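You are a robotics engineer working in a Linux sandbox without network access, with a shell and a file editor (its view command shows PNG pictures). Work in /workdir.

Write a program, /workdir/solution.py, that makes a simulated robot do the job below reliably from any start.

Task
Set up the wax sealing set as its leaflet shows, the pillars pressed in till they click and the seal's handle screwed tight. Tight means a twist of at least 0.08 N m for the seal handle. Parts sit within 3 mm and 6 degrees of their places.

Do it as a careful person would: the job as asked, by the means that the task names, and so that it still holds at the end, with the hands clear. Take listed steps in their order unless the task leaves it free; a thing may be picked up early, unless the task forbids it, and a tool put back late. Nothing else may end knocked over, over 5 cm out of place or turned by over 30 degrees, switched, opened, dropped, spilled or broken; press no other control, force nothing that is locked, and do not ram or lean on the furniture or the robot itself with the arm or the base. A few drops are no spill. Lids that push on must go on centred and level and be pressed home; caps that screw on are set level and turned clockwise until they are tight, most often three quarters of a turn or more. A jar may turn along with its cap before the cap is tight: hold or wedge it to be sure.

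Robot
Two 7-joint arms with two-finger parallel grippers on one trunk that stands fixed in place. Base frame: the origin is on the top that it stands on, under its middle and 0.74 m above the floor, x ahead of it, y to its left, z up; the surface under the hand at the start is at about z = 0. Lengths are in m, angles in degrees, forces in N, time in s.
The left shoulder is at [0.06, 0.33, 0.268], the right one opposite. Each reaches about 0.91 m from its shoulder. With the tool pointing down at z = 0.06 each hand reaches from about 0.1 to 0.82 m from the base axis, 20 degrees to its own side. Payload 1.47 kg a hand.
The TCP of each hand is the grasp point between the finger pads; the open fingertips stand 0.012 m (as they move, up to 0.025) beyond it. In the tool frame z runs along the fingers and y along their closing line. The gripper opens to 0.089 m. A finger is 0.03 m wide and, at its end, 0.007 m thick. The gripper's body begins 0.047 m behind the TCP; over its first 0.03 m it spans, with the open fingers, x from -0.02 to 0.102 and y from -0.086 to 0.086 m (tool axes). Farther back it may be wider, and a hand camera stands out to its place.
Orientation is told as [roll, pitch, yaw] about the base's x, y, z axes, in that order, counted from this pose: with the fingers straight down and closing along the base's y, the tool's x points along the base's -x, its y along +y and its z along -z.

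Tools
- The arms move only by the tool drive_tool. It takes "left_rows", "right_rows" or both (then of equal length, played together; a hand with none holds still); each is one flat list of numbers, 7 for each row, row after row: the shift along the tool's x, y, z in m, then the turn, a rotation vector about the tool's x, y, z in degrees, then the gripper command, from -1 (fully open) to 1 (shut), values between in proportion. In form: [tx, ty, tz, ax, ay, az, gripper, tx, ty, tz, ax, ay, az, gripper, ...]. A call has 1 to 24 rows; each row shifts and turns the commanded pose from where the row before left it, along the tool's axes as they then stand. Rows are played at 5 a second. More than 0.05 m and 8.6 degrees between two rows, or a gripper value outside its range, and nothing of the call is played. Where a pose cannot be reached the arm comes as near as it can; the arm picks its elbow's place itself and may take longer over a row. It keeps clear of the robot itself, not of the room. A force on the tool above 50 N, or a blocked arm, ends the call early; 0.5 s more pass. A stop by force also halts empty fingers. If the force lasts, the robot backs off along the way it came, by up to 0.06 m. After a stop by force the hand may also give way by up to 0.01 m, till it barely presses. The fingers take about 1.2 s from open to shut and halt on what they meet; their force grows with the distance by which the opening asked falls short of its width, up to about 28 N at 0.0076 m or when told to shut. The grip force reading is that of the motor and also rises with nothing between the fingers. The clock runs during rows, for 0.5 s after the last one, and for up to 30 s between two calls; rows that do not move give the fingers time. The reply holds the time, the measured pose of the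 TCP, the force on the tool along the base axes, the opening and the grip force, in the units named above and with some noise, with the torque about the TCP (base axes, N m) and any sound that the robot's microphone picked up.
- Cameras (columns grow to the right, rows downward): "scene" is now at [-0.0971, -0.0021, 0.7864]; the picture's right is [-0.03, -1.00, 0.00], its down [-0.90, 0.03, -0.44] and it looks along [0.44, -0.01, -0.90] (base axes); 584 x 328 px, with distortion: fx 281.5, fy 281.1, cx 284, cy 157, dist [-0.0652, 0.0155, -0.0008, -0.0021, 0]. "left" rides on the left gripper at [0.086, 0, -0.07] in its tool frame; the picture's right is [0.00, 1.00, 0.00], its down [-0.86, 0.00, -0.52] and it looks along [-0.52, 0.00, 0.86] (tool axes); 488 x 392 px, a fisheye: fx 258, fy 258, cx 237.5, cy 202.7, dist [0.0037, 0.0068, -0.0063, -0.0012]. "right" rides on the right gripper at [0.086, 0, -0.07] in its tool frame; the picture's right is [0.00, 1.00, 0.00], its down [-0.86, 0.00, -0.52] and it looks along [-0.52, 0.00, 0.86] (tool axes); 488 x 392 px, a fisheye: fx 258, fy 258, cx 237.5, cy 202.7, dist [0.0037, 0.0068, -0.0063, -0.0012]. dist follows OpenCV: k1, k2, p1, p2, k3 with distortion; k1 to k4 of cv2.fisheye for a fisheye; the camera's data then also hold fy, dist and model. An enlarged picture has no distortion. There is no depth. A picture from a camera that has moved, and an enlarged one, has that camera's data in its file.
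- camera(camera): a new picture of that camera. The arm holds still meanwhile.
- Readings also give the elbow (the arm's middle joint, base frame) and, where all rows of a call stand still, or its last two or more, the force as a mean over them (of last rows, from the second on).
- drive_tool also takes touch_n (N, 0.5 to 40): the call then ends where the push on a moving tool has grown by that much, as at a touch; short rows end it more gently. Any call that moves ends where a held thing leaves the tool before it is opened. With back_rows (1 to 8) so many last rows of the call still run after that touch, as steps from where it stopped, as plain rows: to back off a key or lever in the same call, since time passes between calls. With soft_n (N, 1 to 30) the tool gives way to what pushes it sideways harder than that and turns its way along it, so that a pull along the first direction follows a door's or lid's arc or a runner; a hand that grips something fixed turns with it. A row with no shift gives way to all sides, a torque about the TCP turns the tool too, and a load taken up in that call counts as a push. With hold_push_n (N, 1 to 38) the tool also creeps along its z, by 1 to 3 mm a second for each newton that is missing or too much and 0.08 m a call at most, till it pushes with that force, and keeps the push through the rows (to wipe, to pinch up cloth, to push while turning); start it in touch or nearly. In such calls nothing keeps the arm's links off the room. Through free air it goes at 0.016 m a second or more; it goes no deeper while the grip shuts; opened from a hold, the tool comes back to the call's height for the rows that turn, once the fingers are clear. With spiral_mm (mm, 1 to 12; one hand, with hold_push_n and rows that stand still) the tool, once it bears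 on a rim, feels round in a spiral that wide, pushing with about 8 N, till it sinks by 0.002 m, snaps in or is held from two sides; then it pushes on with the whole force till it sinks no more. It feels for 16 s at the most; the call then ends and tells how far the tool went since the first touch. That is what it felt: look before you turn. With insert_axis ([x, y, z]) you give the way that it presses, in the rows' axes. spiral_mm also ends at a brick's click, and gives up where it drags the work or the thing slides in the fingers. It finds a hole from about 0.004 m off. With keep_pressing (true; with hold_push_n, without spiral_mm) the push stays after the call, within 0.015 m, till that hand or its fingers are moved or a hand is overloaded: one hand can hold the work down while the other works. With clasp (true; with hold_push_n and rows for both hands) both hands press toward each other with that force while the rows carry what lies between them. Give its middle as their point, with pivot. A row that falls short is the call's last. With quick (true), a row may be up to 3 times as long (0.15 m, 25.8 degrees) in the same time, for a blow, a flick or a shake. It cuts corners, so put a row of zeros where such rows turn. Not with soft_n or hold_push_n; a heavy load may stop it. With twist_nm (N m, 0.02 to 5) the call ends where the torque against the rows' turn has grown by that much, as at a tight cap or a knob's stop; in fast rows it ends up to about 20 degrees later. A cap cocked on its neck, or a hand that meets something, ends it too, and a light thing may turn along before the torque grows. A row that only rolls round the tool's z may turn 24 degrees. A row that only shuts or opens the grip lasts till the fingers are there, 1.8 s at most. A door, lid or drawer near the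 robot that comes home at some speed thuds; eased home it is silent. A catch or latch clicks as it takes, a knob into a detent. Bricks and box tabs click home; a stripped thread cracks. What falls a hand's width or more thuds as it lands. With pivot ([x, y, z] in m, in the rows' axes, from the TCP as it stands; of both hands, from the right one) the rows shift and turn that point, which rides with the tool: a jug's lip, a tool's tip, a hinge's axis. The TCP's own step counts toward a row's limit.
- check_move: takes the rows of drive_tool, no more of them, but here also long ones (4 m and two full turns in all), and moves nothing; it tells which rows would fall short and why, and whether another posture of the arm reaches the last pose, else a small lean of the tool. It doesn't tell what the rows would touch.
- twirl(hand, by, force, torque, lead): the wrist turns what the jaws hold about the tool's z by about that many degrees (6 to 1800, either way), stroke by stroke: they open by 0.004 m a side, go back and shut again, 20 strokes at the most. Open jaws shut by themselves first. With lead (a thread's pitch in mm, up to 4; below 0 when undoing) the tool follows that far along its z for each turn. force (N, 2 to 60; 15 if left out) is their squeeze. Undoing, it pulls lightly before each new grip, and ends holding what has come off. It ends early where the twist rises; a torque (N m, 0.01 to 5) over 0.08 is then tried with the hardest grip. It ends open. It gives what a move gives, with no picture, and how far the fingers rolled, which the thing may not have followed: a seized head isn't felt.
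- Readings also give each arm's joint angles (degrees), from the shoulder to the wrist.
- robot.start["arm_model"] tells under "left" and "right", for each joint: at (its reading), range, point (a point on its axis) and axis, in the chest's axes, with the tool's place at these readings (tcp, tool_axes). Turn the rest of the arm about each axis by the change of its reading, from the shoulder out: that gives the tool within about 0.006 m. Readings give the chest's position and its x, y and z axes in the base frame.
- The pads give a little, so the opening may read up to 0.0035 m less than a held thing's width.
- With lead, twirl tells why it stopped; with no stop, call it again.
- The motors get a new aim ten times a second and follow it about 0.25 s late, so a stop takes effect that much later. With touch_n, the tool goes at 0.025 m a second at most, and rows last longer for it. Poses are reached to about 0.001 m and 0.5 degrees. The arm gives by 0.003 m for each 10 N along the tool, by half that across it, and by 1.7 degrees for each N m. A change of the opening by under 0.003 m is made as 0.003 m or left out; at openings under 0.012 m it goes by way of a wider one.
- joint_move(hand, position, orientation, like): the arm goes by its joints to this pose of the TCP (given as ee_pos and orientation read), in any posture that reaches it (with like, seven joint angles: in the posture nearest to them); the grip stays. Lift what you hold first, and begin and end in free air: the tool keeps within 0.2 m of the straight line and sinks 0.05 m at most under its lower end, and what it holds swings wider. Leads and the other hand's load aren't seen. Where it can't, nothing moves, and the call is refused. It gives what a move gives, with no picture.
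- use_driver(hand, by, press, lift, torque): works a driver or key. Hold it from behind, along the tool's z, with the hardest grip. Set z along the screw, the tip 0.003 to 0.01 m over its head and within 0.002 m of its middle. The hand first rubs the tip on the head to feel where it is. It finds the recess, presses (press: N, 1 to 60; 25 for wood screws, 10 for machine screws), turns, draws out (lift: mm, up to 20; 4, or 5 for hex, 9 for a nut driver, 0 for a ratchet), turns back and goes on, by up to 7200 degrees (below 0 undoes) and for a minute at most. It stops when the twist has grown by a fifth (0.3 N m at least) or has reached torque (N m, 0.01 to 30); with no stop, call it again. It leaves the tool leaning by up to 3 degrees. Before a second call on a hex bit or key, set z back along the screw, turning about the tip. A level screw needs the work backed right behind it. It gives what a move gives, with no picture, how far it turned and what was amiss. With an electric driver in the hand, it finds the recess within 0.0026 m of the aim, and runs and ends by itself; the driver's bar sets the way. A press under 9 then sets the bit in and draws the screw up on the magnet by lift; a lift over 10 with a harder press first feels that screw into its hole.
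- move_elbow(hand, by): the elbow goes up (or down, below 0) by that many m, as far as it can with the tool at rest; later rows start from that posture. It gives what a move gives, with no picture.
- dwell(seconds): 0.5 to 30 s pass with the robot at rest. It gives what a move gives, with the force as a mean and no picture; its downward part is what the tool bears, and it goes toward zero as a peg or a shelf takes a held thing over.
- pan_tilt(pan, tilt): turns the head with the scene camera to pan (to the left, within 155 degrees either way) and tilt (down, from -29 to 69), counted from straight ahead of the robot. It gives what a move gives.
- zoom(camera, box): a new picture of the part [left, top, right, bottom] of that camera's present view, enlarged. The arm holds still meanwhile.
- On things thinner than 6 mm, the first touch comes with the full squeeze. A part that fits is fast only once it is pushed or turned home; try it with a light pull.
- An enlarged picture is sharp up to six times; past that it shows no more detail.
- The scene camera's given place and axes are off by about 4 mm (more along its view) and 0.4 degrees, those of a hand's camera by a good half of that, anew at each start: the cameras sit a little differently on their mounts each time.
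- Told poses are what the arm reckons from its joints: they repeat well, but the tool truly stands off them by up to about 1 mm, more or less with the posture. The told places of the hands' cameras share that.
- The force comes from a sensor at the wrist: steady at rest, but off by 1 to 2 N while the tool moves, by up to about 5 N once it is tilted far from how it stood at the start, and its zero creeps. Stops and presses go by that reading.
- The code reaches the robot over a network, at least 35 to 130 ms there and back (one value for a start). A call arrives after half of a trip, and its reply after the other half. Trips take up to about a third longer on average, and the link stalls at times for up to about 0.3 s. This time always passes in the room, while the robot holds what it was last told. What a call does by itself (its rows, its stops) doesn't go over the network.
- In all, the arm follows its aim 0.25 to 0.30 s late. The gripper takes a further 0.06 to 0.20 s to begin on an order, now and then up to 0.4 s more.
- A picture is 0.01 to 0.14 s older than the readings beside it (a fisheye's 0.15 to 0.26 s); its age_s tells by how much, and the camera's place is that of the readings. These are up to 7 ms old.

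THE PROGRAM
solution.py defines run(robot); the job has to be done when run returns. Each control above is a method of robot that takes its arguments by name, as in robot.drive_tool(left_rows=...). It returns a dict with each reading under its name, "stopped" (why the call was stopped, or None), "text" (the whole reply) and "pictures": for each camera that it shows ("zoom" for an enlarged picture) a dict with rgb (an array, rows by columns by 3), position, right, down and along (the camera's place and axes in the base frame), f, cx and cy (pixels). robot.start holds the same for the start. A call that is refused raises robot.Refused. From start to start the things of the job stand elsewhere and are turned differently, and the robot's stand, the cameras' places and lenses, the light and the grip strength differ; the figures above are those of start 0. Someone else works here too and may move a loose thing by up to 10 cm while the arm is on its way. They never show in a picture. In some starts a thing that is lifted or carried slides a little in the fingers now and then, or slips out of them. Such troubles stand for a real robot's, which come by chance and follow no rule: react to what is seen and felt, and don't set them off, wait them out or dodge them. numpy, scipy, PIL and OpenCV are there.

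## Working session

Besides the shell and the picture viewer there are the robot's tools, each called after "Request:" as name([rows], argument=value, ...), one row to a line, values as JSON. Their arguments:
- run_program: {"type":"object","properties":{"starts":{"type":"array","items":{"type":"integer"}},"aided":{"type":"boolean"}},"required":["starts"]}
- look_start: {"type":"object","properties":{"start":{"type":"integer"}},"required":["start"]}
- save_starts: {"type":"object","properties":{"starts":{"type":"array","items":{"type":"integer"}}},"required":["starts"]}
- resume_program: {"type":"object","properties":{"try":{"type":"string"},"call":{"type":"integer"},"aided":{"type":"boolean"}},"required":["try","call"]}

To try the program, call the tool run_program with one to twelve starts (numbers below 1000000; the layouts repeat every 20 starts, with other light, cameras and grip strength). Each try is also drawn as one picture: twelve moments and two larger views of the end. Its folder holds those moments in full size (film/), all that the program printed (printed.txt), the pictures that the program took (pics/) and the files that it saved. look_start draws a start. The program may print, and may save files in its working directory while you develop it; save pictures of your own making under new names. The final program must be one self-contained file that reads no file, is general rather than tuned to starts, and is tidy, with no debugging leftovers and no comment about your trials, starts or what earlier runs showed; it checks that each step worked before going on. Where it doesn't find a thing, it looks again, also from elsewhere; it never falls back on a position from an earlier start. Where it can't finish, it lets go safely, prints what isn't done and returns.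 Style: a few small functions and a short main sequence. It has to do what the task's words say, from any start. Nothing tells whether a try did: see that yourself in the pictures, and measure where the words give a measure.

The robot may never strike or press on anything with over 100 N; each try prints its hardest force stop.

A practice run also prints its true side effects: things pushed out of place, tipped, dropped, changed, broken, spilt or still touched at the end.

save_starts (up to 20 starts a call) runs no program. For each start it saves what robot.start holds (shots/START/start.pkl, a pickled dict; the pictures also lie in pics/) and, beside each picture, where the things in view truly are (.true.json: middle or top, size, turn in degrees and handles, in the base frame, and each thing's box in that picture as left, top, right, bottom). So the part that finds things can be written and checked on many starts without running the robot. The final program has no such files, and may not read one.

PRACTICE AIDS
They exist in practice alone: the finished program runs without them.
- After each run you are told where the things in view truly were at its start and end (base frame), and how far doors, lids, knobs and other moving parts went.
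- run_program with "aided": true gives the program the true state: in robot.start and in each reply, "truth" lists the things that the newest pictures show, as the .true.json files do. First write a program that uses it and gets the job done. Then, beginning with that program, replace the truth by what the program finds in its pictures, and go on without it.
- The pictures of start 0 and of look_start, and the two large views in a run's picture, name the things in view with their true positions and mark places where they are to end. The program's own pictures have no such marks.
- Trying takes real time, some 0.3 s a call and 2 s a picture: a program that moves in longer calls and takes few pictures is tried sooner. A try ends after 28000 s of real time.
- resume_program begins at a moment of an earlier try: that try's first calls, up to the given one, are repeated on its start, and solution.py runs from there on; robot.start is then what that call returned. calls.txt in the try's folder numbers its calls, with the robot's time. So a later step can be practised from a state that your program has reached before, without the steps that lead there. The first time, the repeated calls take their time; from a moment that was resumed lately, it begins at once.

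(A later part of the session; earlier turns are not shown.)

```bash
cd /workdir && cat src/c_shapes.py src/d_vision.py
```

```text
# ---------------------------------------------------------------- shapes (given in mm, kept in m)

# Bounds on redness log(R/G), on log(R/G) + log(B/G), and on log brightness over the picture's median.
COLOURS = {"brass": ((-0.08, -2, -2), (0.6, -0.38, 2)), "red": ((0.36, 0.15, -2), (0.85, 0.75, -0.1)),
           "wax": ((0.4, 0.45, -2), (2, 2, 2)), "walnut": ((0.12, -0.07, -2), (0.4, 0.2, -0.1)),
           "slate": ((-0.12, -0.1, -1.4), (0.08, 0.12, -0.2)), "white": ((-0.04, -0.13, 0.04), (0.11, 0.1, 2)),
           "green": ((-0.14, -0.35, -0.7), (0.04, -0.04, 0.5)), "pale": ((-0.06, -0.13, -0.35), (0.08, 0.15, 2))}


def box(xs, ys, zs):
    return np.array(list(product(xs, ys, zs))) / 1000


def lathe(*profile, at=(0, 0), sides=32):
    """Points of a convex body turned about z from (radius, height) pairs."""
    turns = np.arange(sides) * 2 * np.pi / sides
    return np.array([(at[0] + r * np.cos(t), at[1] + r * np.sin(t), z) for r, z in profile for t in turns]) / 1000


def creases(points, spacing):
    """Samples along the edges of a convex body: place, step along the edge, and the normals on both sides."""
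    hull, samples = ConvexHull(points), []
    normals = hull.equations[:, :3]
    for i, (triangle, others) in enumerate(zip(hull.simplices, hull.neighbors)):
        for k, j in enumerate(others):
            if j > i and normals[i] @ normals[j] < 0.9999:
                a, b = points[np.delete(triangle, k)]
                n = max(1, round(np.linalg.norm(b - a) / spacing))
                samples += [(a + (b - a) * (s + 0.5) / n, (b - a) / n, normals[i], normals[j]) for s in range(n)]
    return np.array(samples)


class Shape:
    """A thing made of convex pieces, some of a known colour, with the mouths of holes on its top."""

    def __init__(self, pieces, mouths=(), spacing=0.001):
        self.pieces, self.corners = pieces, np.vstack([points for _, points in pieces])
        self.middle, self.half = (self.corners.min(0) + self.corners.max(0)) / 2, np.ptp(self.corners, axis=0) / 2
        self.radius = np.linalg.norm(self.corners - self.middle, axis=1).max()
        self.over = pose(2 * pieces[0][1].mean(0), spin(X, 180))
        planes = [np.unique(ConvexHull(points).equations.round(7), axis=0) for _, points in pieces]
        self.planes, self.starts = np.vstack(planes), np.cumsum([0] + [len(p) for p in planes[:-1]])
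        samples = [creases(points, spacing) for _, points in pieces]
        inside, around, inset = [], [], max(0.0015, 0.03 * self.radius)
        for (colour, points), edges in zip(pieces, samples):
            for p, _, left, right in RANDOM.choice(edges, 32 if colour else 0):
                centre, half, out = points.mean(0), np.ptp(points, axis=0) / 2, unit(left + right)
                inside.append((*centre + (p - centre) * np.maximum(0.6, 1 - inset / half), list(COLOURS).index(colour)))
                if self.distance((p + 4 * inset * out)[None])[0] > 1.5 * inset:
                    around.append((*p + 4 * inset * out, inside[-1][3], *out))
        self.inside, self.around = np.array(inside), np.array(around)
        for mouth in mouths:
            edge = creases(np.vstack([mouth, mouth.mean(0) - Z]), spacing)
            samples.append([(p, step, Z, 0 * Z) for p, step, _, _ in edge if abs(step[2]) < 1e-9])
        self.points, self.tangents, self.left, self.right = np.transpose(np.concatenate(samples), (1, 0, 2))
        self.sharp = (self.left * self.right).sum(1) < 0.5

    def distance(self, points):
        """At least how far each point lies outside the shape."""
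        heights = points @ self.planes[:, :3].T + self.planes[:, 3]
        return np.maximum.reduceat(heights, self.starts, axis=1).min(1)

    def hides(self, points, eye, margin):
        """Which of the points lie behind the shape, grown by the margin; a piece that holds the eye hides nothing."""
        near = points @ self.planes[:, :3].T + self.planes[:, 3] - margin
        far = self.planes[:, :3] @ eye + self.planes[:, 3] - margin
        crossing = near / (near - far + 1e-12)
        enter = np.maximum.reduceat(np.where(near > 0, np.where(far > 0, 2, crossing), 0), self.starts, axis=1)
        leave = np.minimum.reduceat(np.where((near <= 0) & (far > 0), crossing, 1), self.starts, axis=1)
        return ((enter < leave) & (np.maximum.reduceat(far, self.starts) > 0)).any(1)

    def outline(self, eye):
        """Points and tangents of the edges that an eye sees."""
        sight = eye - self.points
        left, right = (self.left * sight).sum(1) > 0, (self.right * sight).sum(1) > 0
        seen = np.flatnonzero((left != right) | (left & self.sharp))
        seen = seen[~self.hides(self.points[seen], eye, -1e-4)]
        return self.points[seen], self.tangents[seen]


WELL, POCKET = np.array([-34, 0]), np.array([58, 0])
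HOLES = [np.array([x, y]) for x in (-32, 32) for y in (-19, 19)]
SHEET = np.vstack([box((-210, 210), (0, 2), (0,)), box((-210, 210), (143, 145), (265,))])

SLATE = Shape([("slate", box((-88, 88), (-45, 45), (0, 20)))],
              [lathe((19.7, 20), at=WELL), box(POCKET[0] + np.array([-12.5, 12.5]), (-12.5, 12.5), (20,))]
              + [lathe((3.6, 20), at=WELL + hole) for hole in HOLES], spacing=0.003)
TEA_LIGHT = Shape([(None, lathe((19, 0), (19, 15.7))), ("white", lathe((18, 14), (18, 15)))])
PILLAR = Shape([("brass", lathe((6, 7), (6, 55))), (None, lathe((2.6, 0), (3.4, 0.9), (3.4, 61.1), (2.6, 62)))])
PLATE = Shape([("walnut", box((-42, 42), (-28, 28), (0, 8)))],
              [lathe((15.2, 8))] + [lathe((4, 8), at=hole) for hole in HOLES], spacing=0.002)
SPOON = Shape([(None, lathe((8, 0), (13, 11))), ("brass", lathe((18.5, 11), (18.5, 12.5))),
               ("wax", lathe((13.5, 12), (13.5, 12.7))), ("brass", box((17, 50), (-2.8, 2.8), (11.2, 13))),
               ("walnut", lathe((3.7, 48), (6.1, 54.5), (6.1, 94), (3.7, 97.5), at=(-13, 0)) @ spin(Y, -90))])
DIE = Shape([("brass", box((-12, 12), (-12, 12), (0, 13.5))), (None, lathe((2.5, 13.5), (2.5, 22), (1.5, 23)))])
HANDLE = Shape([("brass", lathe((7.5, 0), (7.5, 12))), ("red", lathe((7.5, 12), (6, 22))),
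                ("red", lathe((6, 22), (12.2, 41), (12.5, 58.5), (6.3, 66)))])

BOARD = Shape([("green", box((-310, 310), (-120, 120), (0, 8)))], spacing=0.005)
HOLDERS = Shape([(None, box((-291, -114), (45, 75), (8, 24))), (None, box((135, 195), (35, 85), (8, 24))),
                 (None, box((-268, -200), (-61, -19), (8, 15.5))),
                 (None, lathe((2.5, 8), (2.5, 17), at=(240, -40), sides=8))], spacing=0.003)
LEAFLET = Shape([("pale", SHEET), (None, np.vstack([SHEET, box((-210, 210), (193,), (0,))]))], spacing=0.008)
TABLE = Shape([(None, box((-1500, 1500), (-1500, 1500), (-500, 0))), (None, box((-130, 20), (-45, 45), (0, 700)))], spacing=1)
WALL = Shape([(None, box((-1500, 1500), (-1500, -575), (0, 1500)))], spacing=1)
TRUNK = Shape([("white", lathe(*profile, at=(60, y), sides=12)) for y in (-330, 330)
               for profile in (((62, 0), (62, 22)), ((45, 0), (70, 200), (70, 340)))], spacing=1)


def tip_reach(width):
    """How far the fingertips stand beyond the TCP at this opening."""
    return np.sqrt(0.055 ** 2 - (width / 2 - 0.009) ** 2) - 0.0299


@cache
def hand_shape(width_mm):
    """The hand in its tool frame, and a cloud of points all over it and its camera."""
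    w, tip = width_mm / 2, 1000 * tip_reach(width_mm / 1000)
    blocks = [((-22, 22), (-50, 50), (-80, -46)), ((-56, 38), (-50, 56), (-190, -80)), ((-45, 45), (-45, 45), (-290, -190))]
    for s in (-1, 1):
        blocks += [((-15.5, 15.5), (s * w, s * (w + 7)), (tip - 40, tip)), ((-8, 8), (s * w, s * (w + 43)), (-80, tip - 55)),
                   ((-8, 8), (s * (w + 7), s * (w + 14)), (tip - 40, tip - 8)),
                   ((-17, 17), (s * (w + 1), s * (w + 20)), (-46, tip - 38))]
    camera = (70, 102), (-16, 16), (-95, -58)
    shape = Shape([("pale", box(*block)) for block in blocks] + [(None, box(*camera))], spacing=1)
    shape.cloud = np.vstack([box(*[np.linspace(a, b, int(abs(b - a) / (5 - min(block[2]) / 10)) + 2) for a, b in block])
                             for block in blocks + [camera]])
    return shape


# ---------------------------------------------------------------- seeing

FREE = (0.02, 0.02, 0.02, 60, 60, 60)
LEVEL = (0.02, 0.02, 0.0003, 0.05, 0.05, 30)
FIXED = (1e-6,) * 6
MOUNT = (0.003, 0.003, 0.003, 0.4, 0.4, 0.4)


def hidden(points, eye, screens):
    """Which of the points an eye can't see for the screens, a list of shapes with their poses."""
    covered, sight = np.zeros(len(points), bool), points.mean(0) - eye
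    for shape, T in screens:
        way = apply(T, shape.middle) - eye
        miss = np.linalg.norm(way - sight * np.clip(way @ sight / (sight @ sight), 0, 1))
        if miss < shape.radius + np.linalg.norm(np.ptp(points, axis=0)):
            covered |= shape.hides(apply(inverse(T), points), apply(inverse(T), eye), 0.0012)
    return covered


def camera_pose(picture):
    axes = np.column_stack([picture[name] for name in ("right", "down", "along")])
    return pose(picture["position"], Rotation.from_matrix(axes).as_matrix())


class View:
    """An enlarged picture, with the pose of its camera and the things that may stand in the way."""

    def __init__(self, picture, mount, tint, screens):
        self.told, self.screens = camera_pose(picture), screens
        self.camera = self.told @ mount
        self.f, self.centre = picture["f"], np.array([picture["cx"], picture["cy"]])
        self.rgb = cv2.GaussianBlur((picture["rgb"] / tint).astype(np.float32), (0, 0), 0.8)
        self.size = np.array(self.rgb.shape[1::-1])
        light = np.log(self.rgb + 4)
        red, green, blue = light.transpose(2, 0, 1)
        traits = np.dstack([red - green, red + blue - 2 * green, light.mean(2) - np.median(light.mean(2))])
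        self.colours = np.array([np.clip(0.5 + np.minimum(traits - low, high - traits) / (0.05, 0.06, 0.15), 0, 1).min(2)
                                 for low, high in COLOURS.values()], np.float32)
        self.colours[:, [0, -1]] = self.colours[:, :, [0, -1]] = 0
        for shape, T in screens:
            self.discount(shape, T)

    def discount(self, shape, T):
        """Blanks the colours that a known thing accounts for; a pale one, like the leaflet or an arm, may show any."""
        for colour, points in shape.pieces:
            points = apply(T, points)
            points = points[(points - self.camera[:3, 3]) @ self.camera[:3, 2] > 0.02]
            for name, found in zip(COLOURS, self.colours):
                if len(points) and colour in (name, "pale"):
                    cv2.fillConvexPoly(found, cv2.convexHull(self.pixels(points).astype(np.int32)), 0)

    def pixels(self, points):
        local = (points - self.camera[:3, 3]) @ self.camera[:3, :3]
        return self.f * local[..., :2] / local[..., 2:] + self.centre

    def sample(self, pixels):
        return cv2.remap(self.rgb, pixels.astype(np.float32), None, cv2.INTER_LINEAR, borderValue=(np.nan,) * 3)

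    def likeness(self, shape, turns, middles):
        """For many poses of the shape at once, how well its colours show within its outline and end there."""
        def lookup(probes):
            pixels = self.pixels(middles[:, None] + (probes[:, :3] - shape.middle) @ turns.transpose(0, 2, 1))
            x, y = np.clip(pixels + 0.5, 0, self.size - 1).astype(int).transpose(2, 0, 1)
            return self.colours[probes[:, 3].astype(int), y, x]
        sight = np.einsum("nij,ni->nj", turns, middles - self.camera[:3, 3])
        edge_on = (1 - (sight @ shape.around[:, 4:].T) ** 2 / (sight ** 2).sum(1, keepdims=True)) ** 3
        return np.maximum(0, lookup(shape.inside).mean(1) - (lookup(shape.around) * edge_on).sum(1) / edge_on.sum(1))

    def guesses(self, shape, rests, count=4000):
        """Random poses like one of the rests, each of which puts one of the shape's colours on a pixel that has it."""
        probes, rests, rays = RANDOM.choice(shape.inside, count), RANDOM.choice(rests, count), np.ones((count, 3))
        turns = Rotation.from_rotvec(RANDOM.uniform(0, 2 * np.pi, (count, 1)) * Z).as_matrix() @ rests[:, :3, :3]
        heights = (rests[:, 2, :3] * probes[:, :3]).sum(1) + rests[:, 2, 3]
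        for kind in np.unique(probes[:, 3]):
            pixels = np.vstack([np.argwhere(self.colours[int(kind)] > 0.5)[:, ::-1], self.centre])
            rays[probes[:, 3] == kind, :2] = (RANDOM.choice(pixels, (probes[:, 3] == kind).sum()) - self.centre) / self.f
        eye, rays = self.camera[:3, 3], rays @ self.camera[:3, :3].T
        hits = eye + rays * ((heights - eye[2]) / rays[:, 2])[:, None]
        return turns, hits - np.einsum("nij,nj->ni", turns, probes[:, :3] - shape.middle)

    def edges(self, shape, T, reach):
        """For the shape's visible edge points: the way across the edge, how far that way (m)
        the picture has an edge within the reach, how clear that is, and the point's share of the outline."""
        eye = self.camera[:3, 3]
        points, tangents = shape.outline(apply(inverse(T), eye))
        points, tangents = apply(T, points), tangents @ T[:3, :3].T
        pixels, across = self.pixels(points), np.cross(points - eye, tangents)
        length = np.linalg.norm(across, axis=1)
        seen = ((pixels > 4) & (pixels < self.size - 5)).all(1) & (length > 0) & ~hidden(points, eye, self.screens)
        if not seen.any():
            return np.zeros((0, 3)), np.zeros((0, 3)), *np.zeros((3, 0))
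        points, pixels, across = points[seen], pixels[seen], across[seen] / length[seen, None]
        normal = across @ self.camera[:3, :2]
        gain = self.f / np.abs((points - eye) @ self.camera[:3, 2]) / np.linalg.norm(normal, axis=1)
        normal /= np.linalg.norm(normal, axis=1, keepdims=True)
        stride = max(1.0, reach * gain.mean() / 14)
        n = int(reach * gain.mean() / stride) + 3
        steps = np.arange(-n, n + 1) * stride
        scan, side = pixels[:, None] + steps[:, None] * normal[:, None], 1.5 * stride * normal[:, None, ::-1] * [1, -1]
        profile = sum(self.sample(scan + k * side) for k in (-1, 0, 1)) / 3
        slope = np.nan_to_num(np.linalg.norm(profile[:, 2:] - profile[:, :-2], axis=2))
        before, here, after = slope[:, :-2], slope[:, 1:-1], slope[:, 2:]
        contrast = here / (np.nan_to_num(profile[:, 2:-2].mean(2)) + 40)
        peak = (here >= before) & (here > after)
        clear = peak * contrast ** 2 / (contrast ** 2 + 0.1 ** 2)
        between = peak * (after - before) / (2 * np.abs(2 * here - before - after) + 1e-6)
        offset = (steps[2:-2] + stride * between) / gain[:, None]
        best = np.arange(len(points)), np.argmax(clear * np.exp(-(offset / reach) ** 2), axis=1)
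        return points, across, offset[best], clear[best], length[seen] / max(length[seen].sum(), 0.4 * length.sum())


def fit(shape, views, T, doubt=FREE, reach=0.004, axes=np.eye(3), mount_doubt=()):
    """Moves a shape until its edges lie on those of the views. doubt (m, degrees, about the axes) ties it to where
    it began; with mount_doubt the views' camera mount is fitted too. Gives the pose and the part of its edges seen."""
    sigma = (np.reshape(doubt + mount_doubt, (-1, 6)) * ([1] * 3 + [np.pi / 180] * 3)).ravel()
    moved = np.zeros(len(sigma))
    fine = max(0.0005, *(np.linalg.norm(T[:3, 3] - view.camera[:3, 3]) / view.f for view in views))
    for span in np.maximum(fine, np.geomspace(reach, 0.8 * fine, 8)):
        middle, rows, gaps, weights = apply(T, shape.middle), [], [], []
        for view in views:
            points, across, offset, clear, share = view.edges(shape, T, span)
            eye, R = view.camera[:3, 3], view.camera[:3, :3]
            rows.append(np.hstack([across @ axes, np.cross(points - middle, across) @ axes,
                                   -across @ R, -np.cross(points - eye, across) @ R])[:, :len(sigma)])
            gaps.append(offset)
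            weights.append(40 * clear * share)
        J, gaps, weights, step = np.vstack(rows), np.concatenate(gaps), np.concatenate(weights), moved * 0
        for scale in span * np.array([1, 0.6, 0.4, 0.3]):
            JW = J.T * weights / (1 + ((gaps - J @ step) / scale) ** 2) ** 2 / scale ** 2
            step = np.linalg.solve(JW @ J + np.diag(sigma ** -2), JW @ gaps - moved / sigma ** 2)
        moved += step
        R = cv2.Rodrigues(axes @ step[3:6])[0]
        T = pose(middle + axes @ step[:3] - R @ middle, R) @ T
        for view in views if mount_doubt else ():
            view.camera = view.camera @ pose(step[6:9], cv2.Rodrigues(step[9:])[0])
    found = [view.edges(shape, T, 2 * fine)[2:] for view in views]
    return T, np.mean([share @ (clear * np.exp(-(offset / fine) ** 2)) for offset, clear, share in found])


def showing(shape, views, T):
    """How much of the shape's outline the views could bear out."""
    return np.mean([view.edges(shape, T, 0.001)[4].sum() for view in views])


def best_fit(shape, views, starts, wobble=0, tries=0, penalty=lambda T: 0, **options):
    """The best of the fits begun at the starts, and at poses strewn around them by wobble (m, degrees)."""
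    results = [fit(shape, views, T, **options) for T in starts]
    for i in range(tries):
        T, noise = starts[i % len(starts)], wobble * RANDOM.normal(size=6)
        middle, R = apply(T, shape.middle), cv2.Rodrigues(np.radians(noise[3:]))[0]
        results.append(fit(shape, views, pose(middle + noise[:3] - R @ middle, R) @ T, **options))
    return max(((T, score - penalty(T)) for T, score in results), key=lambda result: result[1])


def search(shape, views, rests, allowed, wobble):
    """The allowed pose at which the shape's colours fit the views best, and how well they do in the best view."""
    turns, middles = (np.concatenate(item) for item in zip(*[view.guesses(shape, rests) for view in views]))
    for scale in (1.5, 1, 1, 0.7, 0.5, 0.3, 0):
        merit = np.array([view.likeness(shape, turns, middles) for view in views]) * allowed(turns, middles)
        best = np.argsort(-(merit ** 3).sum(0))[:int(1 + 80 * scale)]
        parents = np.tile(best, 16)
        noise = scale * wobble * RANDOM.normal(size=(len(parents), 6)) * (np.arange(len(parents)) >= len(best))[:, None]
        turns = Rotation.from_rotvec(noise[:, 3:], degrees=True).as_matrix() @ turns[parents]
        middles = middles[parents] + noise[:, :3]
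    return pose(middles[0] - turns[0] @ shape.middle, turns[0]), merit[:, best[0]].max()
```

```bash
cd /workdir && cat src/e_rig.py src/f_parts.py
```

```text
# ---------------------------------------------------------------- the robot in its room

LENS = pose((0.086, 0, -0.07), np.column_stack([Y, unit(np.array([-0.854, 0, -0.52])), unit(np.array([-0.52, 0, 0.854]))]))


def around(point, radius):
    return point + np.vstack([lathe((1000 * radius, 0), sides=8), np.outer([-0.5, 0.5], radius * Z)])


class Rig:
    """The robot, and what it knows of the things around it."""

    def __init__(self, robot):
        self.robot, self.last = robot, robot.start
        self.arms = [Arm(self, "left"), Arm(self, "right")]
        self.head = camera_pose(robot.start["pictures"]["scene"])
        self.mounts = {name: np.eye(4) for name in ("scene", "left", "right")}
        self.tints = {name: np.ones(3) for name in self.mounts}
        self.things = {"table": (TABLE, pose()), "trunk": (TRUNK, pose())}
        self.placed = []          # the parts that are done
        self.fast = False         # whether the part in work has clicked in or is screwed tight
        self.doubted = False      # whether the slate seems to have moved
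        self.aim = None           # the arm that moved last, and where to
        self.shunned = []         # such aims as ended in trouble
        self.missed = []          # the widths of grips that took no hold

    def call(self, name, **options):
        try:
            reply = getattr(self.robot, name)(**options)
        except self.robot.Refused as refusal:
            raise Trouble(f"{name} was refused: {refusal}") from refusal
        if "left_ee_pos" in reply:
            self.last = reply
        self.fast |= bool(re.search(r"^heard: .*(snap|click)", reply["text"], re.M))
        return reply

    def place_of(self, name):
        return self.things[name][1]

    def other(self, arm):
        return self.arms[arm is self.arms[0]]

    def clearance(self, points, skip=(), least=0.06):
        """How far the points keep from all known things, if that is less than the given distance."""
        for name, (shape, T) in self.things.items():
            if name not in skip and least > -0.003:
                near = points[points[:, 2] < (shape.corners @ T[2, :3]).max() + T[2, 3] + max(least, 0)]
                near = (near - T[:3, 3]) @ T[:3, :3]
                near = near[(np.abs(near - shape.middle) < shape.half + max(least, 0)).all(1)]
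                least = min(least, shape.distance(near).min()) if len(near) else least
        return least

    def room(self, hand, T, skip):
        """How far a hand at this pose keeps from all known things, thin ones included, up to 2 mm."""
        least = self.clearance(apply(T, hand.cloud), skip, 0.002)
        for name, (shape, at) in self.things.items():
            if name not in skip and least > -0.003 and shape.radius < 0.06:
                least = min(least, hand.distance(apply(inverse(T) @ at, shape.corners[::4])).min())
        return least

    def reaches(self, arm, T):
        """Whether the arm gets to this pose with ease, its hand and wrist well off both shoulders."""
        hand = apply(T, np.vstack([-0.22 * Z, hand_shape(50).cloud[::7]]))
        own, other = (np.hypot(*(hand - each.points[0]).T[:2]) for each in (arm, self.other(arm)))
        if hand[0, 0] < 0.17 or own[0] < 0.21 or other[0] < 0.2 or own.min() < 0.085 or other.min() < 0.12:
            return False
        if any(arm is who and np.abs((T - bad)[:2] * (1, 1, 1, 5)).max() < 0.3 for who, bad in self.shunned):
            return False
        q = arm.posture(T)
        return q is not None and arm.slack(q) > 5 and abs(q[6]) < 155

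    def travel(self, arm, goal):
        """Up, across and down to the goal, no higher than the things on the way ask for."""
        cloud, start, self.aim = arm.shape.cloud, arm.tool, (arm, goal)
        if arm.load:
            cloud = np.vstack([cloud, apply(arm.load[1], arm.load[0].shape.points[::5])])

        def clear(T, margin=0.008):
            return apply(T, cloud)[:, 2].min() > margin + 0.03 and self.clearance(apply(T, cloud), (), 0.015) > margin

        for height in np.arange(min(start[2, 3], goal[2, 3]), 0.5, 0.015):
            up, over = (shifted(T, max(0, height - T[2, 3]) * Z) for T in (start, goal))
            if arm.posture(over) is not None and all(clear(T, 0.013) for T in [up] + arm.route(up, over)):
                break
        else:
            raise Trouble(f"no free way for the {arm.side} hand to {goal[:3, 3].round(3)}")
        arm.slide(up, within=0.003)
        arm.sweep(over, clear)
        arm.slide(goal, step=0.015)

    def park(self, arm):
        home = upright((0.42, 0.38 * arm.sign, 0.40), 180)
        if np.linalg.norm(arm.tool[:3, 3] - home[:3, 3]) > 0.02:
            self.travel(arm, home)
        if not arm.load:
            arm.jaws(OPEN)

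    def screens(self, subject):
        """What may hide a thing from a camera."""
        things = {name: thing for name, thing in self.things.items() if name not in ("table", "board")}
        things.update({arm.load[0].name: (arm.load[0].shape, arm.tool @ arm.load[1]) for arm in self.arms if arm.load})
        return [thing for name, thing in things.items() if name != subject]

    def limbs(self):
        return [(arm.shape, arm.tool) for arm in self.arms] + [(arm.links, pose()) for arm in self.arms]

    def picture(self, camera, points, subject=None):
        """An enlarged picture that holds the points."""
        lens = self.robot.start["pictures"][camera]
        local = apply(inverse(self.head if camera == "scene" else self.arms[camera == "right"].tool @ LENS), points)
        off = np.linalg.norm(local[:, :2], axis=1, keepdims=True) + 1e-9
        spread = off / local[:, 2:] if camera == "scene" else np.arctan2(off, local[:, 2:])
        size = np.array(lens["rgb"].shape[1::-1])
        pixels = np.clip(lens["f"] * local[:, :2] / off * spread + [lens["cx"], lens["cy"]], 0, size)
        middle, half = (pixels.max(0) + pixels.min(0)) / 2, np.maximum(np.ptp(pixels, axis=0) / 2, 36)
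        corners = np.clip(np.r_[middle - half, middle + half], 0, np.tile(size, 2))
        picture = self.call("zoom", camera=camera, box=[int(v) for v in corners])["pictures"]["zoom"]
        return View(picture, self.mounts[camera], self.tints[camera], self.screens(subject) + self.limbs())

    def anchor(self, view, name):
        """Sets a view's camera right by how it sees a known thing; tells how well it does."""
        (shape, T), screens, view.screens = self.things[name], view.screens, self.screens(name) + self.limbs()
        score, view.screens = fit(shape, [view], T, FIXED, 0.006, mount_doubt=MOUNT)[1], screens
        return score

    def viewpoint(self, arms, target, radius, subject, earlier, twist):
        """A handy place from which a hand's camera sees the target, from a side unlike the earlier ones
        and with the hand turned from them by at least the twist."""
        options, steps, hand, screens = [], (0, -0.06, 0.06, -0.12, 0.12), hand_shape(89), self.screens(subject)
        for (rank, arm), yaw in product(enumerate(arms), range(0, 360, 30)):
            R = upright(target, yaw)[:3, :3]
            effort = 0.6 * rank + 0.1 * np.linalg.norm(rotvec(arm.tool[:3, :3].T @ R))
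            options += [(effort + 4 * np.hypot(x, y) + 6 * z, pose(target + (x, y, 0.09 + 0.6 * radius + z), R), arm)
                        for x, y, z in product(steps + (0.18,), steps, (0, 0.05, 0.1))]
        options.sort(key=lambda option: option[0])
        for (unseen, apart), (_, T, arm) in product(((0, 30), (0.3, 30), (1, 30), (1, 12)), options):
            eye, along = (T @ LENS)[:3, 3], (T @ LENS)[:3, 2]
            if (angle(target - eye, along) < 28 and angle(target - eye, -Z) < 42
                    and all(angle(target - eye, target - view.told[:3, 3]) > apart and angle(T[:3, 1], view.told[:3, 0]) >= twist
                            for view in earlier)
                    and not hidden(around(target, 0.7 * radius), eye, [(hand, T)]).any()
                    and hidden(around(target + 0.005 * Z, 0.1 * radius), eye, screens).mean() <= unseen
                    and self.clearance(apply(T, hand.cloud)) > 0.02 and self.reaches(arm, T)):
                return arm, T
        raise Trouble(f"no place to look at {target.round(3)} from")

    def look(self, arms, target, radius, subject, count, earlier=(), twist=0):
        """So many more views of a spot, from several sides, by the first of the arms that can."""
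        views = list(earlier)
        for _ in range(count):
            arm, T = self.viewpoint(arms, target, radius, subject, views[-2:], twist)
            self.park(self.other(arm))
            self.travel(arm, T)
            arm.jaws(OPEN)
            views.append(self.picture(arm.side, around(target, radius), subject))
            arms = sorted(arms, key=lambda each: each is not arm)
        return views

    def by_ease(self, point):
        """The arms, first the one to which the point is handier; one that is out already goes before."""
        return sorted(self.arms, key=lambda arm: arm.strain(point) + 0.05 * (arm.tool[2, 3] > 0.38))

    def survey(self):
        """Views of the whole top: two from the head, and one from each parked hand of what its shoulder hides."""
        for arm in self.arms:
            self.park(arm)
        return ([self.picture("scene", box((70, 480), ys, (10,))) for ys in ((-480, 20), (-60, 460))]
                + [self.picture(arm.side, box((100, 480), (140 * arm.sign, 580 * arm.sign), (10,))) for arm in self.arms])


# ---------------------------------------------------------------- the parts

@dataclass(eq=False)
class Part:
    """A part of the set; lengths in m, angles in degrees."""
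    name: str
    shape: Shape
    rests: list                   # how it may lie about
    step: int                     # the least turn about its z that leaves it the same; 15 for round ones
    seat: np.ndarray = None       # its place on the slate
    entry: float = 0.0            # how far above the seat it begins to go in
    pinches: list = None          # points to grip, with its width there and the rolls about x that keep it; the best first
    lean: int = 15                # how far the tool may lean when it is put in
    tilts: tuple = (0,)           # at which it may be set down on the way


def seat(at, z, yaw=0):
    return pose(np.r_[at, z] / 1000, spin(Z, yaw))


def lying(z, tilt):
    return pose(z * Z / 1000, spin(Y, tilt))


def pinch(z, width, x=0, rolls=(0,)):
    return np.array([x, 0, z]) / 1000, width / 1000, rolls


FOOT = Part("slate foot", SLATE, [lying(8, 0)], 360)
CANDLE = Part("tea light", TEA_LIGHT, [lying(8, 0)], 15, seat(WELL, 15), 0.005, [pinch(z, 38) for z in (12, 8, 4)], tilts=(0, 90))
PILLARS = [Part(f"pillar {i + 1}", PILLAR, [lying(15, 0), lying(14, 90)], 15, seat(WELL + hole, 14), 0.006,
                [pinch(z, 12) for z in (44, 31, 18, 51, 11)] + [pinch(31, 62, rolls=(90,))], lean=45, tilts=(90,))
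           for i, hole in enumerate(HOLES)]
STOVE = Part("stove plate", PLATE, [lying(16, 0), lying(8, 0)], 180, seat(WELL, 68.2), 0.007, [pinch(4, 56)], lean=38)
LADLE = Part("spoon", SPOON, [lying(8, 4), lying(13, 0)], 360, seat(WELL, 65.8, 180), 0.011,
             [pinch(13, 12, x, range(0, 360, 10)) for x in (72, 58, 88)] + [pinch(11.7, 37)], lean=45, tilts=(4, -60))
SEAL = Part("die", DIE, [lying(8, 0), lying(20, 90)], 90, seat(POCKET, 16), 0.004, [pinch(9.5, 24)], tilts=(0, 40))
KNOB = Part("handle", HANDLE, [lying(8, 0), lying(15.5, 83)], 15, seat(POCKET, 34), 0.005,
            [pinch(50, 24.5)], lean=2, tilts=(0, 83))
PARTS = [CANDLE, *PILLARS, STOVE, LADLE, SEAL, KNOB]
THREAD, PITCH = 0.004, 0.001      # the handle is screwed down this far below its seat


def tidied(part, T):
    """The same pose, turned about the part's own axis so that its y is as level as its symmetry allows."""
    if angle(T[:3, 2], Z) < 0.5:
        return T
    turns = range(0, 360, 1 if part.step == 15 else part.step)
    return min((T @ turn(Z, a) for a in turns), key=lambda same: same[2, 0])


def off_seat(rig, part):
    """The part's pose, told from its seat."""
    return inverse(rig.place_of(FOOT.name) @ part.seat) @ rig.place_of(part.name)


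def seated(rig, part):
    error = off_seat(rig, part)
    twist = (np.degrees(np.arctan2(error[1, 0], error[0, 0])) + part.step / 2) % part.step - part.step / 2
    return (np.hypot(*error[:2, 3]) < 0.0025 and -0.003 - THREAD * (part is KNOB) < error[2, 3] < 0.0022
            and angle(error[:3, 2], Z) < 4.5 and (part.step == 15 or abs(twist) < 5))


def depth(rig, shape, T, slate=False):
    """How far a shape reaches down into the top, the board or, if asked, the floor of the slate's holes."""
    depths = []
    for name, level in [("table", 0), ("board", 0.008)] + [(FOOT.name, 0.014)] * slate:
        corners = apply(inverse(rig.place_of(name)) @ T, shape.corners)
        depths += list(level - corners[(np.abs(corners) < rig.things[name][0].half - 0.005)[:, :2].all(1), 2])
    return max(depths)


def sunk(rig, part, T):
    """A penalty on poses that reach deep into what the part lies on."""
    return 100 * max(0, depth(rig, part.shape, T, slate=part is not FOOT) - 0.004)


def remember(rig, part, T):
    """Notes a part's pose, settled on what it lies on. The leaflet must stand behind it,
    and the slate takes along what stands on it."""
    deep, leaflet = depth(rig, part.shape, T), rig.place_of("leaflet")
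    T = tidied(part, shifted(T, deep * (abs(deep) < 0.0025) * Z))
    gap = LEAFLET.distance(apply(inverse(leaflet) @ T, part.shape.corners)).min()
    rig.things.update({part.name: (part.shape, T), "leaflet": (LEAFLET, leaflet @ pose(max(0, -gap) * Y))})
    for rider in rig.placed if part is FOOT else ():
        rig.things[rider.name] = rider.shape, T @ rider.seat


def ways_to_lie(part):
    """The part's rests on the board, mostly, and on the bare top and on the slate."""
    return [shifted(rest, z * Z) for rest in part.rests for z in (0, 0, -0.008, 0.02 * (part is not FOOT))]


# ---------------------------------------------------------------- finding things

def find_furniture(rig, view):
    """The board by its colour, and the leaflet by its outline along the board's far side; roughly, from the head."""
    def facing(turns, middles):
        return (turns[:, 0, 1] > 0.96) & (middles[:, 0] < 0.8)
    wobble = np.array([0.012, 0.012, 0, 0, 0, 2])
    starts = [search(BOARD, [view], [pose()], facing, wobble)[0] for _ in range(4)]
    board, score = best_fit(BOARD, [view], starts, 2 * wobble, 40, doubt=LEVEL, reach=0.02)
    note('board', round(score, 2))
    if score < 0.25:
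        raise Trouble("the board is not in sight")
    starts = [board @ pose(at) for at in box(range(-250, 251, 25), range(110, 270, 25), (0,))]
    leaflet = best_fit(LEAFLET, [view], starts, doubt=LEVEL, reach=0.02)[0]
    rig.things.update(board=(BOARD, board), holders=(HOLDERS, board), leaflet=(LEAFLET, leaflet), wall=(WALL, pose(board[1, 3] * Y)))


def balance(rig, camera, view):
    """Takes a camera's colour cast out, by the board's green."""
    spots = apply(rig.place_of("board"), box(range(-300, 301, 10), range(-110, 111, 10), (8,)))
    light = np.log(view.sample(view.pixels(spots)[None])[0] + 4)
    light = light[np.isfinite(light).all(1)]
    if len(light) > 50:
        rig.tints[camera] = rig.tints[camera] * np.exp(np.median(light - light[:, 1:2], 0) - (-0.04, 0, -0.12))


def spot(rig, part, views, least=0.6):
    """Notes where the views show the part, roughly; tells whether they do."""
    def allowed(turns, middles):
        x, y, z = apply(inverse(rig.place_of("board")), middles).T
        in_view = LEAFLET.distance(apply(inverse(rig.place_of("leaflet")), middles + 0.02 * Z)) > 0
        return (abs(x) < 0.55) & (abs(y) < 0.3) & (z > 0) & (z < 0.11) & in_view & (TRUNK.distance(middles) > 0.03)
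    reach = 0.001 + 0.04 * part.shape.radius
    T, merit = search(part.shape, views, ways_to_lie(part), allowed, np.array([reach, reach, 0.002, 1, 1, 10]))
    if merit >= least:
        rig.things[part.name] = part.shape, T
        for view in views:
            view.discount(part.shape, T)
    return merit >= least


def views_from_elsewhere(rig):
    """Close views of the board and the top around it, a stretch at a time."""
    for x in (0, -0.17, 0.17, -0.33, 0.33):
        target = apply(rig.place_of("board"), (x, 0, 0.01))
        yield rig.look(rig.by_ease(target), target, 0.2, None, 2)


def sought(rig, part):
    """Each time round, notes another place where the part may be."""
    if part.name in rig.things:
        yield
    for views in chain(map(Rig.survey, [rig] * 2), views_from_elsewhere(rig)):
        for _ in range(2):
            if spot(rig, part, views, 0.45):
                yield


def close_fit(rig, part, views, T):
    """The part's exact pose near T, and the part of its edges that the views bear out."""
    shape = part.shape

    def near(turns, middles):
        return np.linalg.norm(middles - apply(T, shape.middle), axis=1) < 0.02 + shape.radius / 2

    tumbled = [pose((height - (shape.corners @ R[2]).min()) * Z, R) for height in (0, 0.008, 0.028)
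               for R in Rotation.random(100, RANDOM).as_matrix()]
    found = [search(shape, views, rests, near, np.array([0.002, 0.002, 0.003, 8, 8, 10]))
             for rests in ([pose(T[2, 3] * Z, T[:3, :3])], ways_to_lie(part), ways_to_lie(part), tumbled, tumbled)]
    starts = [T] + [start for start, _ in found]
    if part is FOOT:
        starts += [start @ turn(Z, 180) for start in starts]
    if part in (FOOT, STOVE):
        starts = [start if start[2, 2] > 0 else start @ shape.over for start in starts]
    wobble = np.array([0.001] * 3 + [0.2 / shape.radius] * 3)
    T = best_fit(shape, views, starts, wobble, 24, partial(sunk, rig, part))[0]
    T, score = best_fit(shape, views, [T], wobble / 2, 8, partial(sunk, rig, part))
    up = np.sign(T[2, 2]) * T[:3, 2]
    if angle(up, Z) < 8:
        middle, R = apply(T, shape.middle), swing(up, Z) @ T[:3, :3]
        level = fit(shape, views, pose(middle - R @ shape.middle, R), FREE[:3] + LEVEL[3:], 0.0015)
        note('level', round(angle(up, Z), 1), round(score, 2), round(level[1], 2))
        T, score = level if angle(up, Z) < 2.5 or level[1] > score - 0.06 else (T, score)
    return T, score * (max(merit for _, merit in found) > 0.3)


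def wick(view, T):
    """Above 0 where the view shows a wick on top of a tea light at T, below 0 where it shows a bare face."""
    if angle(view.camera[:3, 3] - T[:3, 3], T[:3, 2]) > 70:
        return 0
    face = apply(T, box(np.linspace(-12, 12, 49), np.linspace(-12, 12, 49), (17,))).reshape(49, 49, 3)
    light = np.log(np.nan_to_num(view.sample(view.pixels(face))).mean(2) + 4)
    return np.abs(cv2.GaussianBlur(light, (0, 0), 0.6) - cv2.GaussianBlur(light, (0, 0), 3))[12:-12, 12:-12].max() - 0.06


def stud(view, T):
    """Above 0 where the view shows a stud on top of a die at T, below 0 where it shows none."""
    points, _, offset, clear, share = view.edges(DIE, T, 0.001)
    return (share * (apply(inverse(T), points)[:, 2] > 0.0145)) @ (clear * np.exp(-(offset / 0.0005) ** 2) - 0.1)


def right_way_up(rig, part, views, T, foot):
    """The wick tells a tea light's ends apart, and the stud a die's. A pillar's ends look alike:
    its foot is taken to be the end nearer to where that last was."""
    if part in (CANDLE, SEAL):
        mark = wick if part is CANDLE else stud
        return max(T, T @ part.shape.over, key=lambda way: sum(mark(view, way) for view in views) - sunk(rig, part, way))
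    if part in PILLARS:
        return min(T, T @ part.shape.over, key=lambda way: np.linalg.norm(way[:3, 3] - foot))
    return T


def locate(rig, part, anchored=False):
    """Measures the part's pose from close by, or against the slate; looks from more sides in doubt,
    and searches where the part is gone."""
    foot = rig.things.get(part.name, (None, pose(-Z)))[1][:3, 3]
    for _ in sought(rig, part):
        (shape, T), views = rig.things[part.name], []
        for least in (0.55, 0.42):
            middle = apply(T, shape.middle)
            views = rig.look(rig.by_ease(middle), middle, 0.1 if anchored else shape.radius + 0.02, part.name, 2, views)
            for view in views[-2:] * anchored:
                rig.anchor(view, FOOT.name)
            T, score = close_fit(rig, part, views, T)
            note('fit', part.name, mm(T), round(angle(T[:3, 2], Z), 1), round(score, 2))
            if score > least and np.linalg.norm(apply(T, shape.middle) - middle) < 0.018:
                return remember(rig, part, right_way_up(rig, part, views, T, foot))
            if score < 0.2:
                break
        del rig.things[part.name]
    raise Trouble(f"the {part.name} is nowhere to be seen")


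def calibrate(rig, arm):
    """Finds how a hand's camera really sits, from three views of the slate."""
    for _ in sought(rig, FOOT):
        views = rig.look([arm], apply(rig.place_of(FOOT.name), 0.02 * Z), 0.115, FOOT.name, 3, twist=80)
        balance(rig, arm.side, views[0])
        del rig.things[FOOT.name]
        if not spot(rig, FOOT, views):
            continue
        T, results = rig.place_of(FOOT.name), []
        for yaw in np.arctan2(T[1, 0], T[0, 0]) * 180 / np.pi + np.array([0, 180, 2, 182, -2, 178]):
            for view in views:
                view.camera = view.told
            start = pose((*T[:2, 3], 0.008), spin(Z, yaw))
            results.append((*fit(SLATE, views, start, LEVEL, 0.008, mount_doubt=MOUNT), inverse(views[0].told) @ views[0].camera))
        T, score, mount = max(results, key=lambda result: result[1])
        note('calib', arm.side, mm(T), round(np.degrees(np.arctan2(T[1, 0], T[0, 0])), 2), round(score, 2), mm(mount), deg(mount))
        if score > 0.45:
            rig.things[FOOT.name], rig.mounts[arm.side] = (SLATE, T), mount
            return
        del rig.things[FOOT.name]
    raise Trouble("the slate foot is nowhere to be seen")


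def get_bearings(rig):
    """Finds the board, the leaflet and the slate, calibrates the cameras, and notes where the parts lie."""
    for arm in rig.arms:
        rig.park(arm)
    rig.call("pan_tilt", pan=0, tilt=65)
    rig.head = camera_pose(rig.call("camera", camera="scene")["pictures"]["scene"])
    wide = rig.picture("scene", box((100, 680), (-500, 450), (0, 150)))
    find_furniture(rig, wide)
    balance(rig, "scene", wide)
    for arm in rig.arms:
        calibrate(rig, arm)
    views = rig.survey()
    board = fit(BOARD, views[2:], rig.place_of("board"), LEVEL, 0.014)[0]
    rig.things.update(board=(BOARD, board), holders=(HOLDERS, board))
    fit(BOARD, views[:2], board, FIXED, 0.014, mount_doubt=MOUNT)
    rig.mounts["scene"] = inverse(views[0].told) @ views[0].camera
    wide.camera = wide.told @ rig.mounts["scene"]
    rig.things["leaflet"] = LEAFLET, fit(LEAFLET, [wide] + views[2:], rig.place_of("leaflet"), LEVEL, 0.02)[0]
    for part in (STOVE, CANDLE, LADLE, KNOB, SEAL, *PILLARS):
        spot(rig, part, views)
    note('bearings', {k: (*mm(v[1]).round().astype(int).tolist(), round(np.degrees(np.arctan2(v[1][1, 0], v[1][0, 0])))) for k, v in rig.things.items()})
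    return True
```

```bash
cd /workdir && cat src/g_job.py
```

```text
# ---------------------------------------------------------------- planning a move

STEEPEST = 61
RELEASE = 0.009
# How deep the fingers bite and with which sides of their pads, how much wider than the part they open,
# and what room they keep from other things.
ROOMY = (0.01, 0.007, 0.005, 0.003), (), (0.018, 0.01), 0.0008
TIGHT = (0.005, 0.003, 0.0015), (0, -1, 1), (0.01, 0.006), 0.0008
GRAZING = (0.003, 0.0015), (0, -1, 1), (0.005,), -0.0025


@dataclass
class Move:
    arm: Arm
    grasp: np.ndarray             # the tool's pose in the part's frame
    width: float
    gap: float                    # how much wider the fingers open
    goal: np.ndarray = None       # the part's pose at the end
    final: bool = True


def grasps(part, ends, bites, sides):
    """Tool poses in the part's frame, each with the width to grip and how poor a hold it gives. The pinch lies by
    the bite within the pad's end, and within the side that is lower at one of the ends of the move, or a given one."""
    for rank, (point, width, rolls) in enumerate(part.pinches):
        frames = [spin(Z, yaw) @ spin(X, roll) @ DOWN for roll in rolls for yaw in range(0, 360, min(part.step, 180))]
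        frames = (np.array(frames)[:, None] @ [spin(Y, lean) for lean in np.arange(-180, 180, 7.5)]).reshape(-1, 3, 3)
        for R in frames[np.sort(np.unique(frames.round(3) + 0.0, axis=0, return_index=True)[1])]:
            slopes, _, downs = np.transpose([T[2, :3] @ R for T in ends])
            if -downs.max() > np.cos(np.radians(STEEPEST)):
                for (order, side), bite in product(enumerate(dict.fromkeys([*np.clip(2 * slopes, -1, 1).round(1), *sides])), bites):
                    offset = (0.0155 - max(bite, 0.004)) * side, 0, bite - tip_reach(width)
                    yield pose(point + R @ offset, R), width, 2 * rank + 2 * order + 0.012 / bite + 5 * (point[0] * R[0, 0] > 0)


def free_spots(rig, part):
    """Points on the board with room around them for the part and the fingers, the handiest first."""
    reach = 0.085 if part in (LADLE, STOVE) else 0.06

    def cost(point):
        free = rig.clearance(around(point + 0.01 * Z, reach / 2), [part.name, "board", "table"]) + reach / 2
        near = min(np.hypot(*(point - arm.points[0])[:2]) for arm in rig.arms)
        return 30 * max(0, reach - free) + 4 * max(0, 0.3 - near) + abs(point[0] - 0.29) + 0.3 * abs(point[1])

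    chosen = []
    for point in sorted(apply(rig.place_of("board"), box(range(-270, 271, 15), range(-90, 91, 15), (8,))), key=cost):
        if len(chosen) < 6 and all(np.linalg.norm(point - earlier) > 0.05 for earlier in chosen):
            chosen.append(point)
    return chosen


class Planner:
    """Finds grips and stopovers that get a part to its seat."""

    def __init__(self, rig, part):
        self.rig, self.part, self.known, self.spots = rig, part, {}, free_spots(rig, part)
        self.bites, self.sides, self.gaps, self.room = ROOMY
        self.screens = [rig.things[other.name] for other in rig.placed]

    def fits(self, arm, tool, width, gap):
        """Whether the hand has room at this pose, shut or opened by the gap, and on its way back, and the arm gets there."""
        def has_room():
            shut, opened = (hand_shape(round(1000 * opening)) for opening in (width, width + gap))
            back = [tool @ pose(-depth * Z) for depth in (0.02, 0.04)]
            ways = [(opened, tool), (shut, tool)] + [(opened, T) for T in (*back, shifted(back[1], 0.05 * Z))]
            return (apply(tool, shut.cloud)[:, 2].min() > self.room
                    and all(self.rig.room(hand, T, [self.part.name]) > self.room for hand, T in ways))

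        def gets_there():
            return all(self.rig.reaches(arm, T) for T in (tool, tool @ pose(-0.04 * Z), shifted(tool, 0.09 * Z)))

        place = (tool.round(3) + 0.0).tobytes()
        region = (tool[:3] * (30, 30, 30, 60)).round().astype(int).tobytes()
        for key, test in (((place, width, gap, self.room), has_room), ((region, arm), gets_there)):
                self.known[key] = test()
            if not self.known[key]:
                return False
        return True

    def drawback(self, goal, tool):
        """A part is best laid across the robot's front, with the hand's camera beyond it and seeing it."""
        blind = hidden(apply(goal, [self.part.shape.middle]), (tool @ LENS)[:3, 3], self.screens)[0]
        return 3 * abs(goal[0, 2]) - tool[0, 0] + 2 * blind

    def transfers(self, T, goals, final):
        """Ways for one hand to take the part from T to one of the goals, which lie the same way up; the handiest first."""
        options, ends = [], (T, goals[0])
        strain = {arm: 8 * sum(arm.strain(end[:3, 3]) for end in ends) for arm in self.rig.arms}
        tools = {arm: T[:3, :3].T @ arm.tool[:3, 0] for arm in self.rig.arms}
        for grasp, width, flaw in grasps(self.part, ends, self.bites, self.sides):
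            leans = np.degrees(np.arccos(np.clip([-end[2] @ grasp[:, 2] for end in ends], -1, 1)))
            for arm in self.rig.arms if leans[1] < self.part.lean + 1 or not final else ():
                effort = leans @ leans / 400 + strain[arm] - tools[arm] @ grasp[:3, 0] / 3
                options.append((flaw + effort + 15 * self.rig.missed.count(width), arm, grasp, width))
        for _, arm, grasp, width in sorted(options, key=lambda option: option[0]):
            if self.fits(arm, T @ grasp, width, self.gaps[-1]):
                gap = next(gap for gap in self.gaps if self.fits(arm, T @ grasp, width, gap))
                for goal in sorted(goals, key=lambda goal: self.drawback(goal, goal @ grasp)):
                    if self.fits(arm, goal @ grasp, width, RELEASE):
                        yield Move(arm, grasp, width, gap, goal, final)

    def stopovers(self, T):
        """For each tilt and free spot, the poses in which the part can be set down there; one that stands
        on its head can be tipped to any side."""
        shape, sides = self.part.shape, range(0, 360, 45 if self.part.step == 15 and T[2, 2] < -0.99 else 360)
        for point, R in product(self.spots, [spin(Y, tilt) @ spin(Z, side) for tilt in self.part.tilts for side in sides]):
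            centred = pose(-(R @ shape.middle) * (1, 1, 0) - (shape.corners @ R[2]).min() * Z, R)
            poses = [pose(point, spin(Z, a)) @ centred for a in range(0, 360, 30)]
            poses = [T for T in poses if self.rig.clearance(apply(T, shape.points), [self.part.name, "board"]) > 0.004]
            yield from [poses] if poses else []

    def first_move(self, T, stops):
        """The first move of a way from T to the seat by so many stopovers, at which the part may land a little off."""
        part = self.part
        if not stops:
            home = self.rig.place_of(FOOT.name) @ part.seat
            return next(self.transfers(T, [home @ turn(Z, a) for a in range(0, 360, part.step)], True), None)
        for goals in self.stopovers(T):
            for move in islice(self.transfers(T, goals, False), 3):
                landings = [pose(move.goal[:3, 3] + (0.003 * s, 0.003 * s, 0), spin(Z, 4 * s) @ move.goal[:3, :3]) for s in (1, -1)]
                if all(self.first_move(landing, stops - 1) for landing in landings):
                    return move
        return None

    def plan(self):
        for (self.bites, self.sides, self.gaps, self.room), stops in product((ROOMY, TIGHT, GRAZING), range(3)):
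            move = self.first_move(self.rig.place_of(self.part.name), stops)
            if move:
                return move
        return None
```

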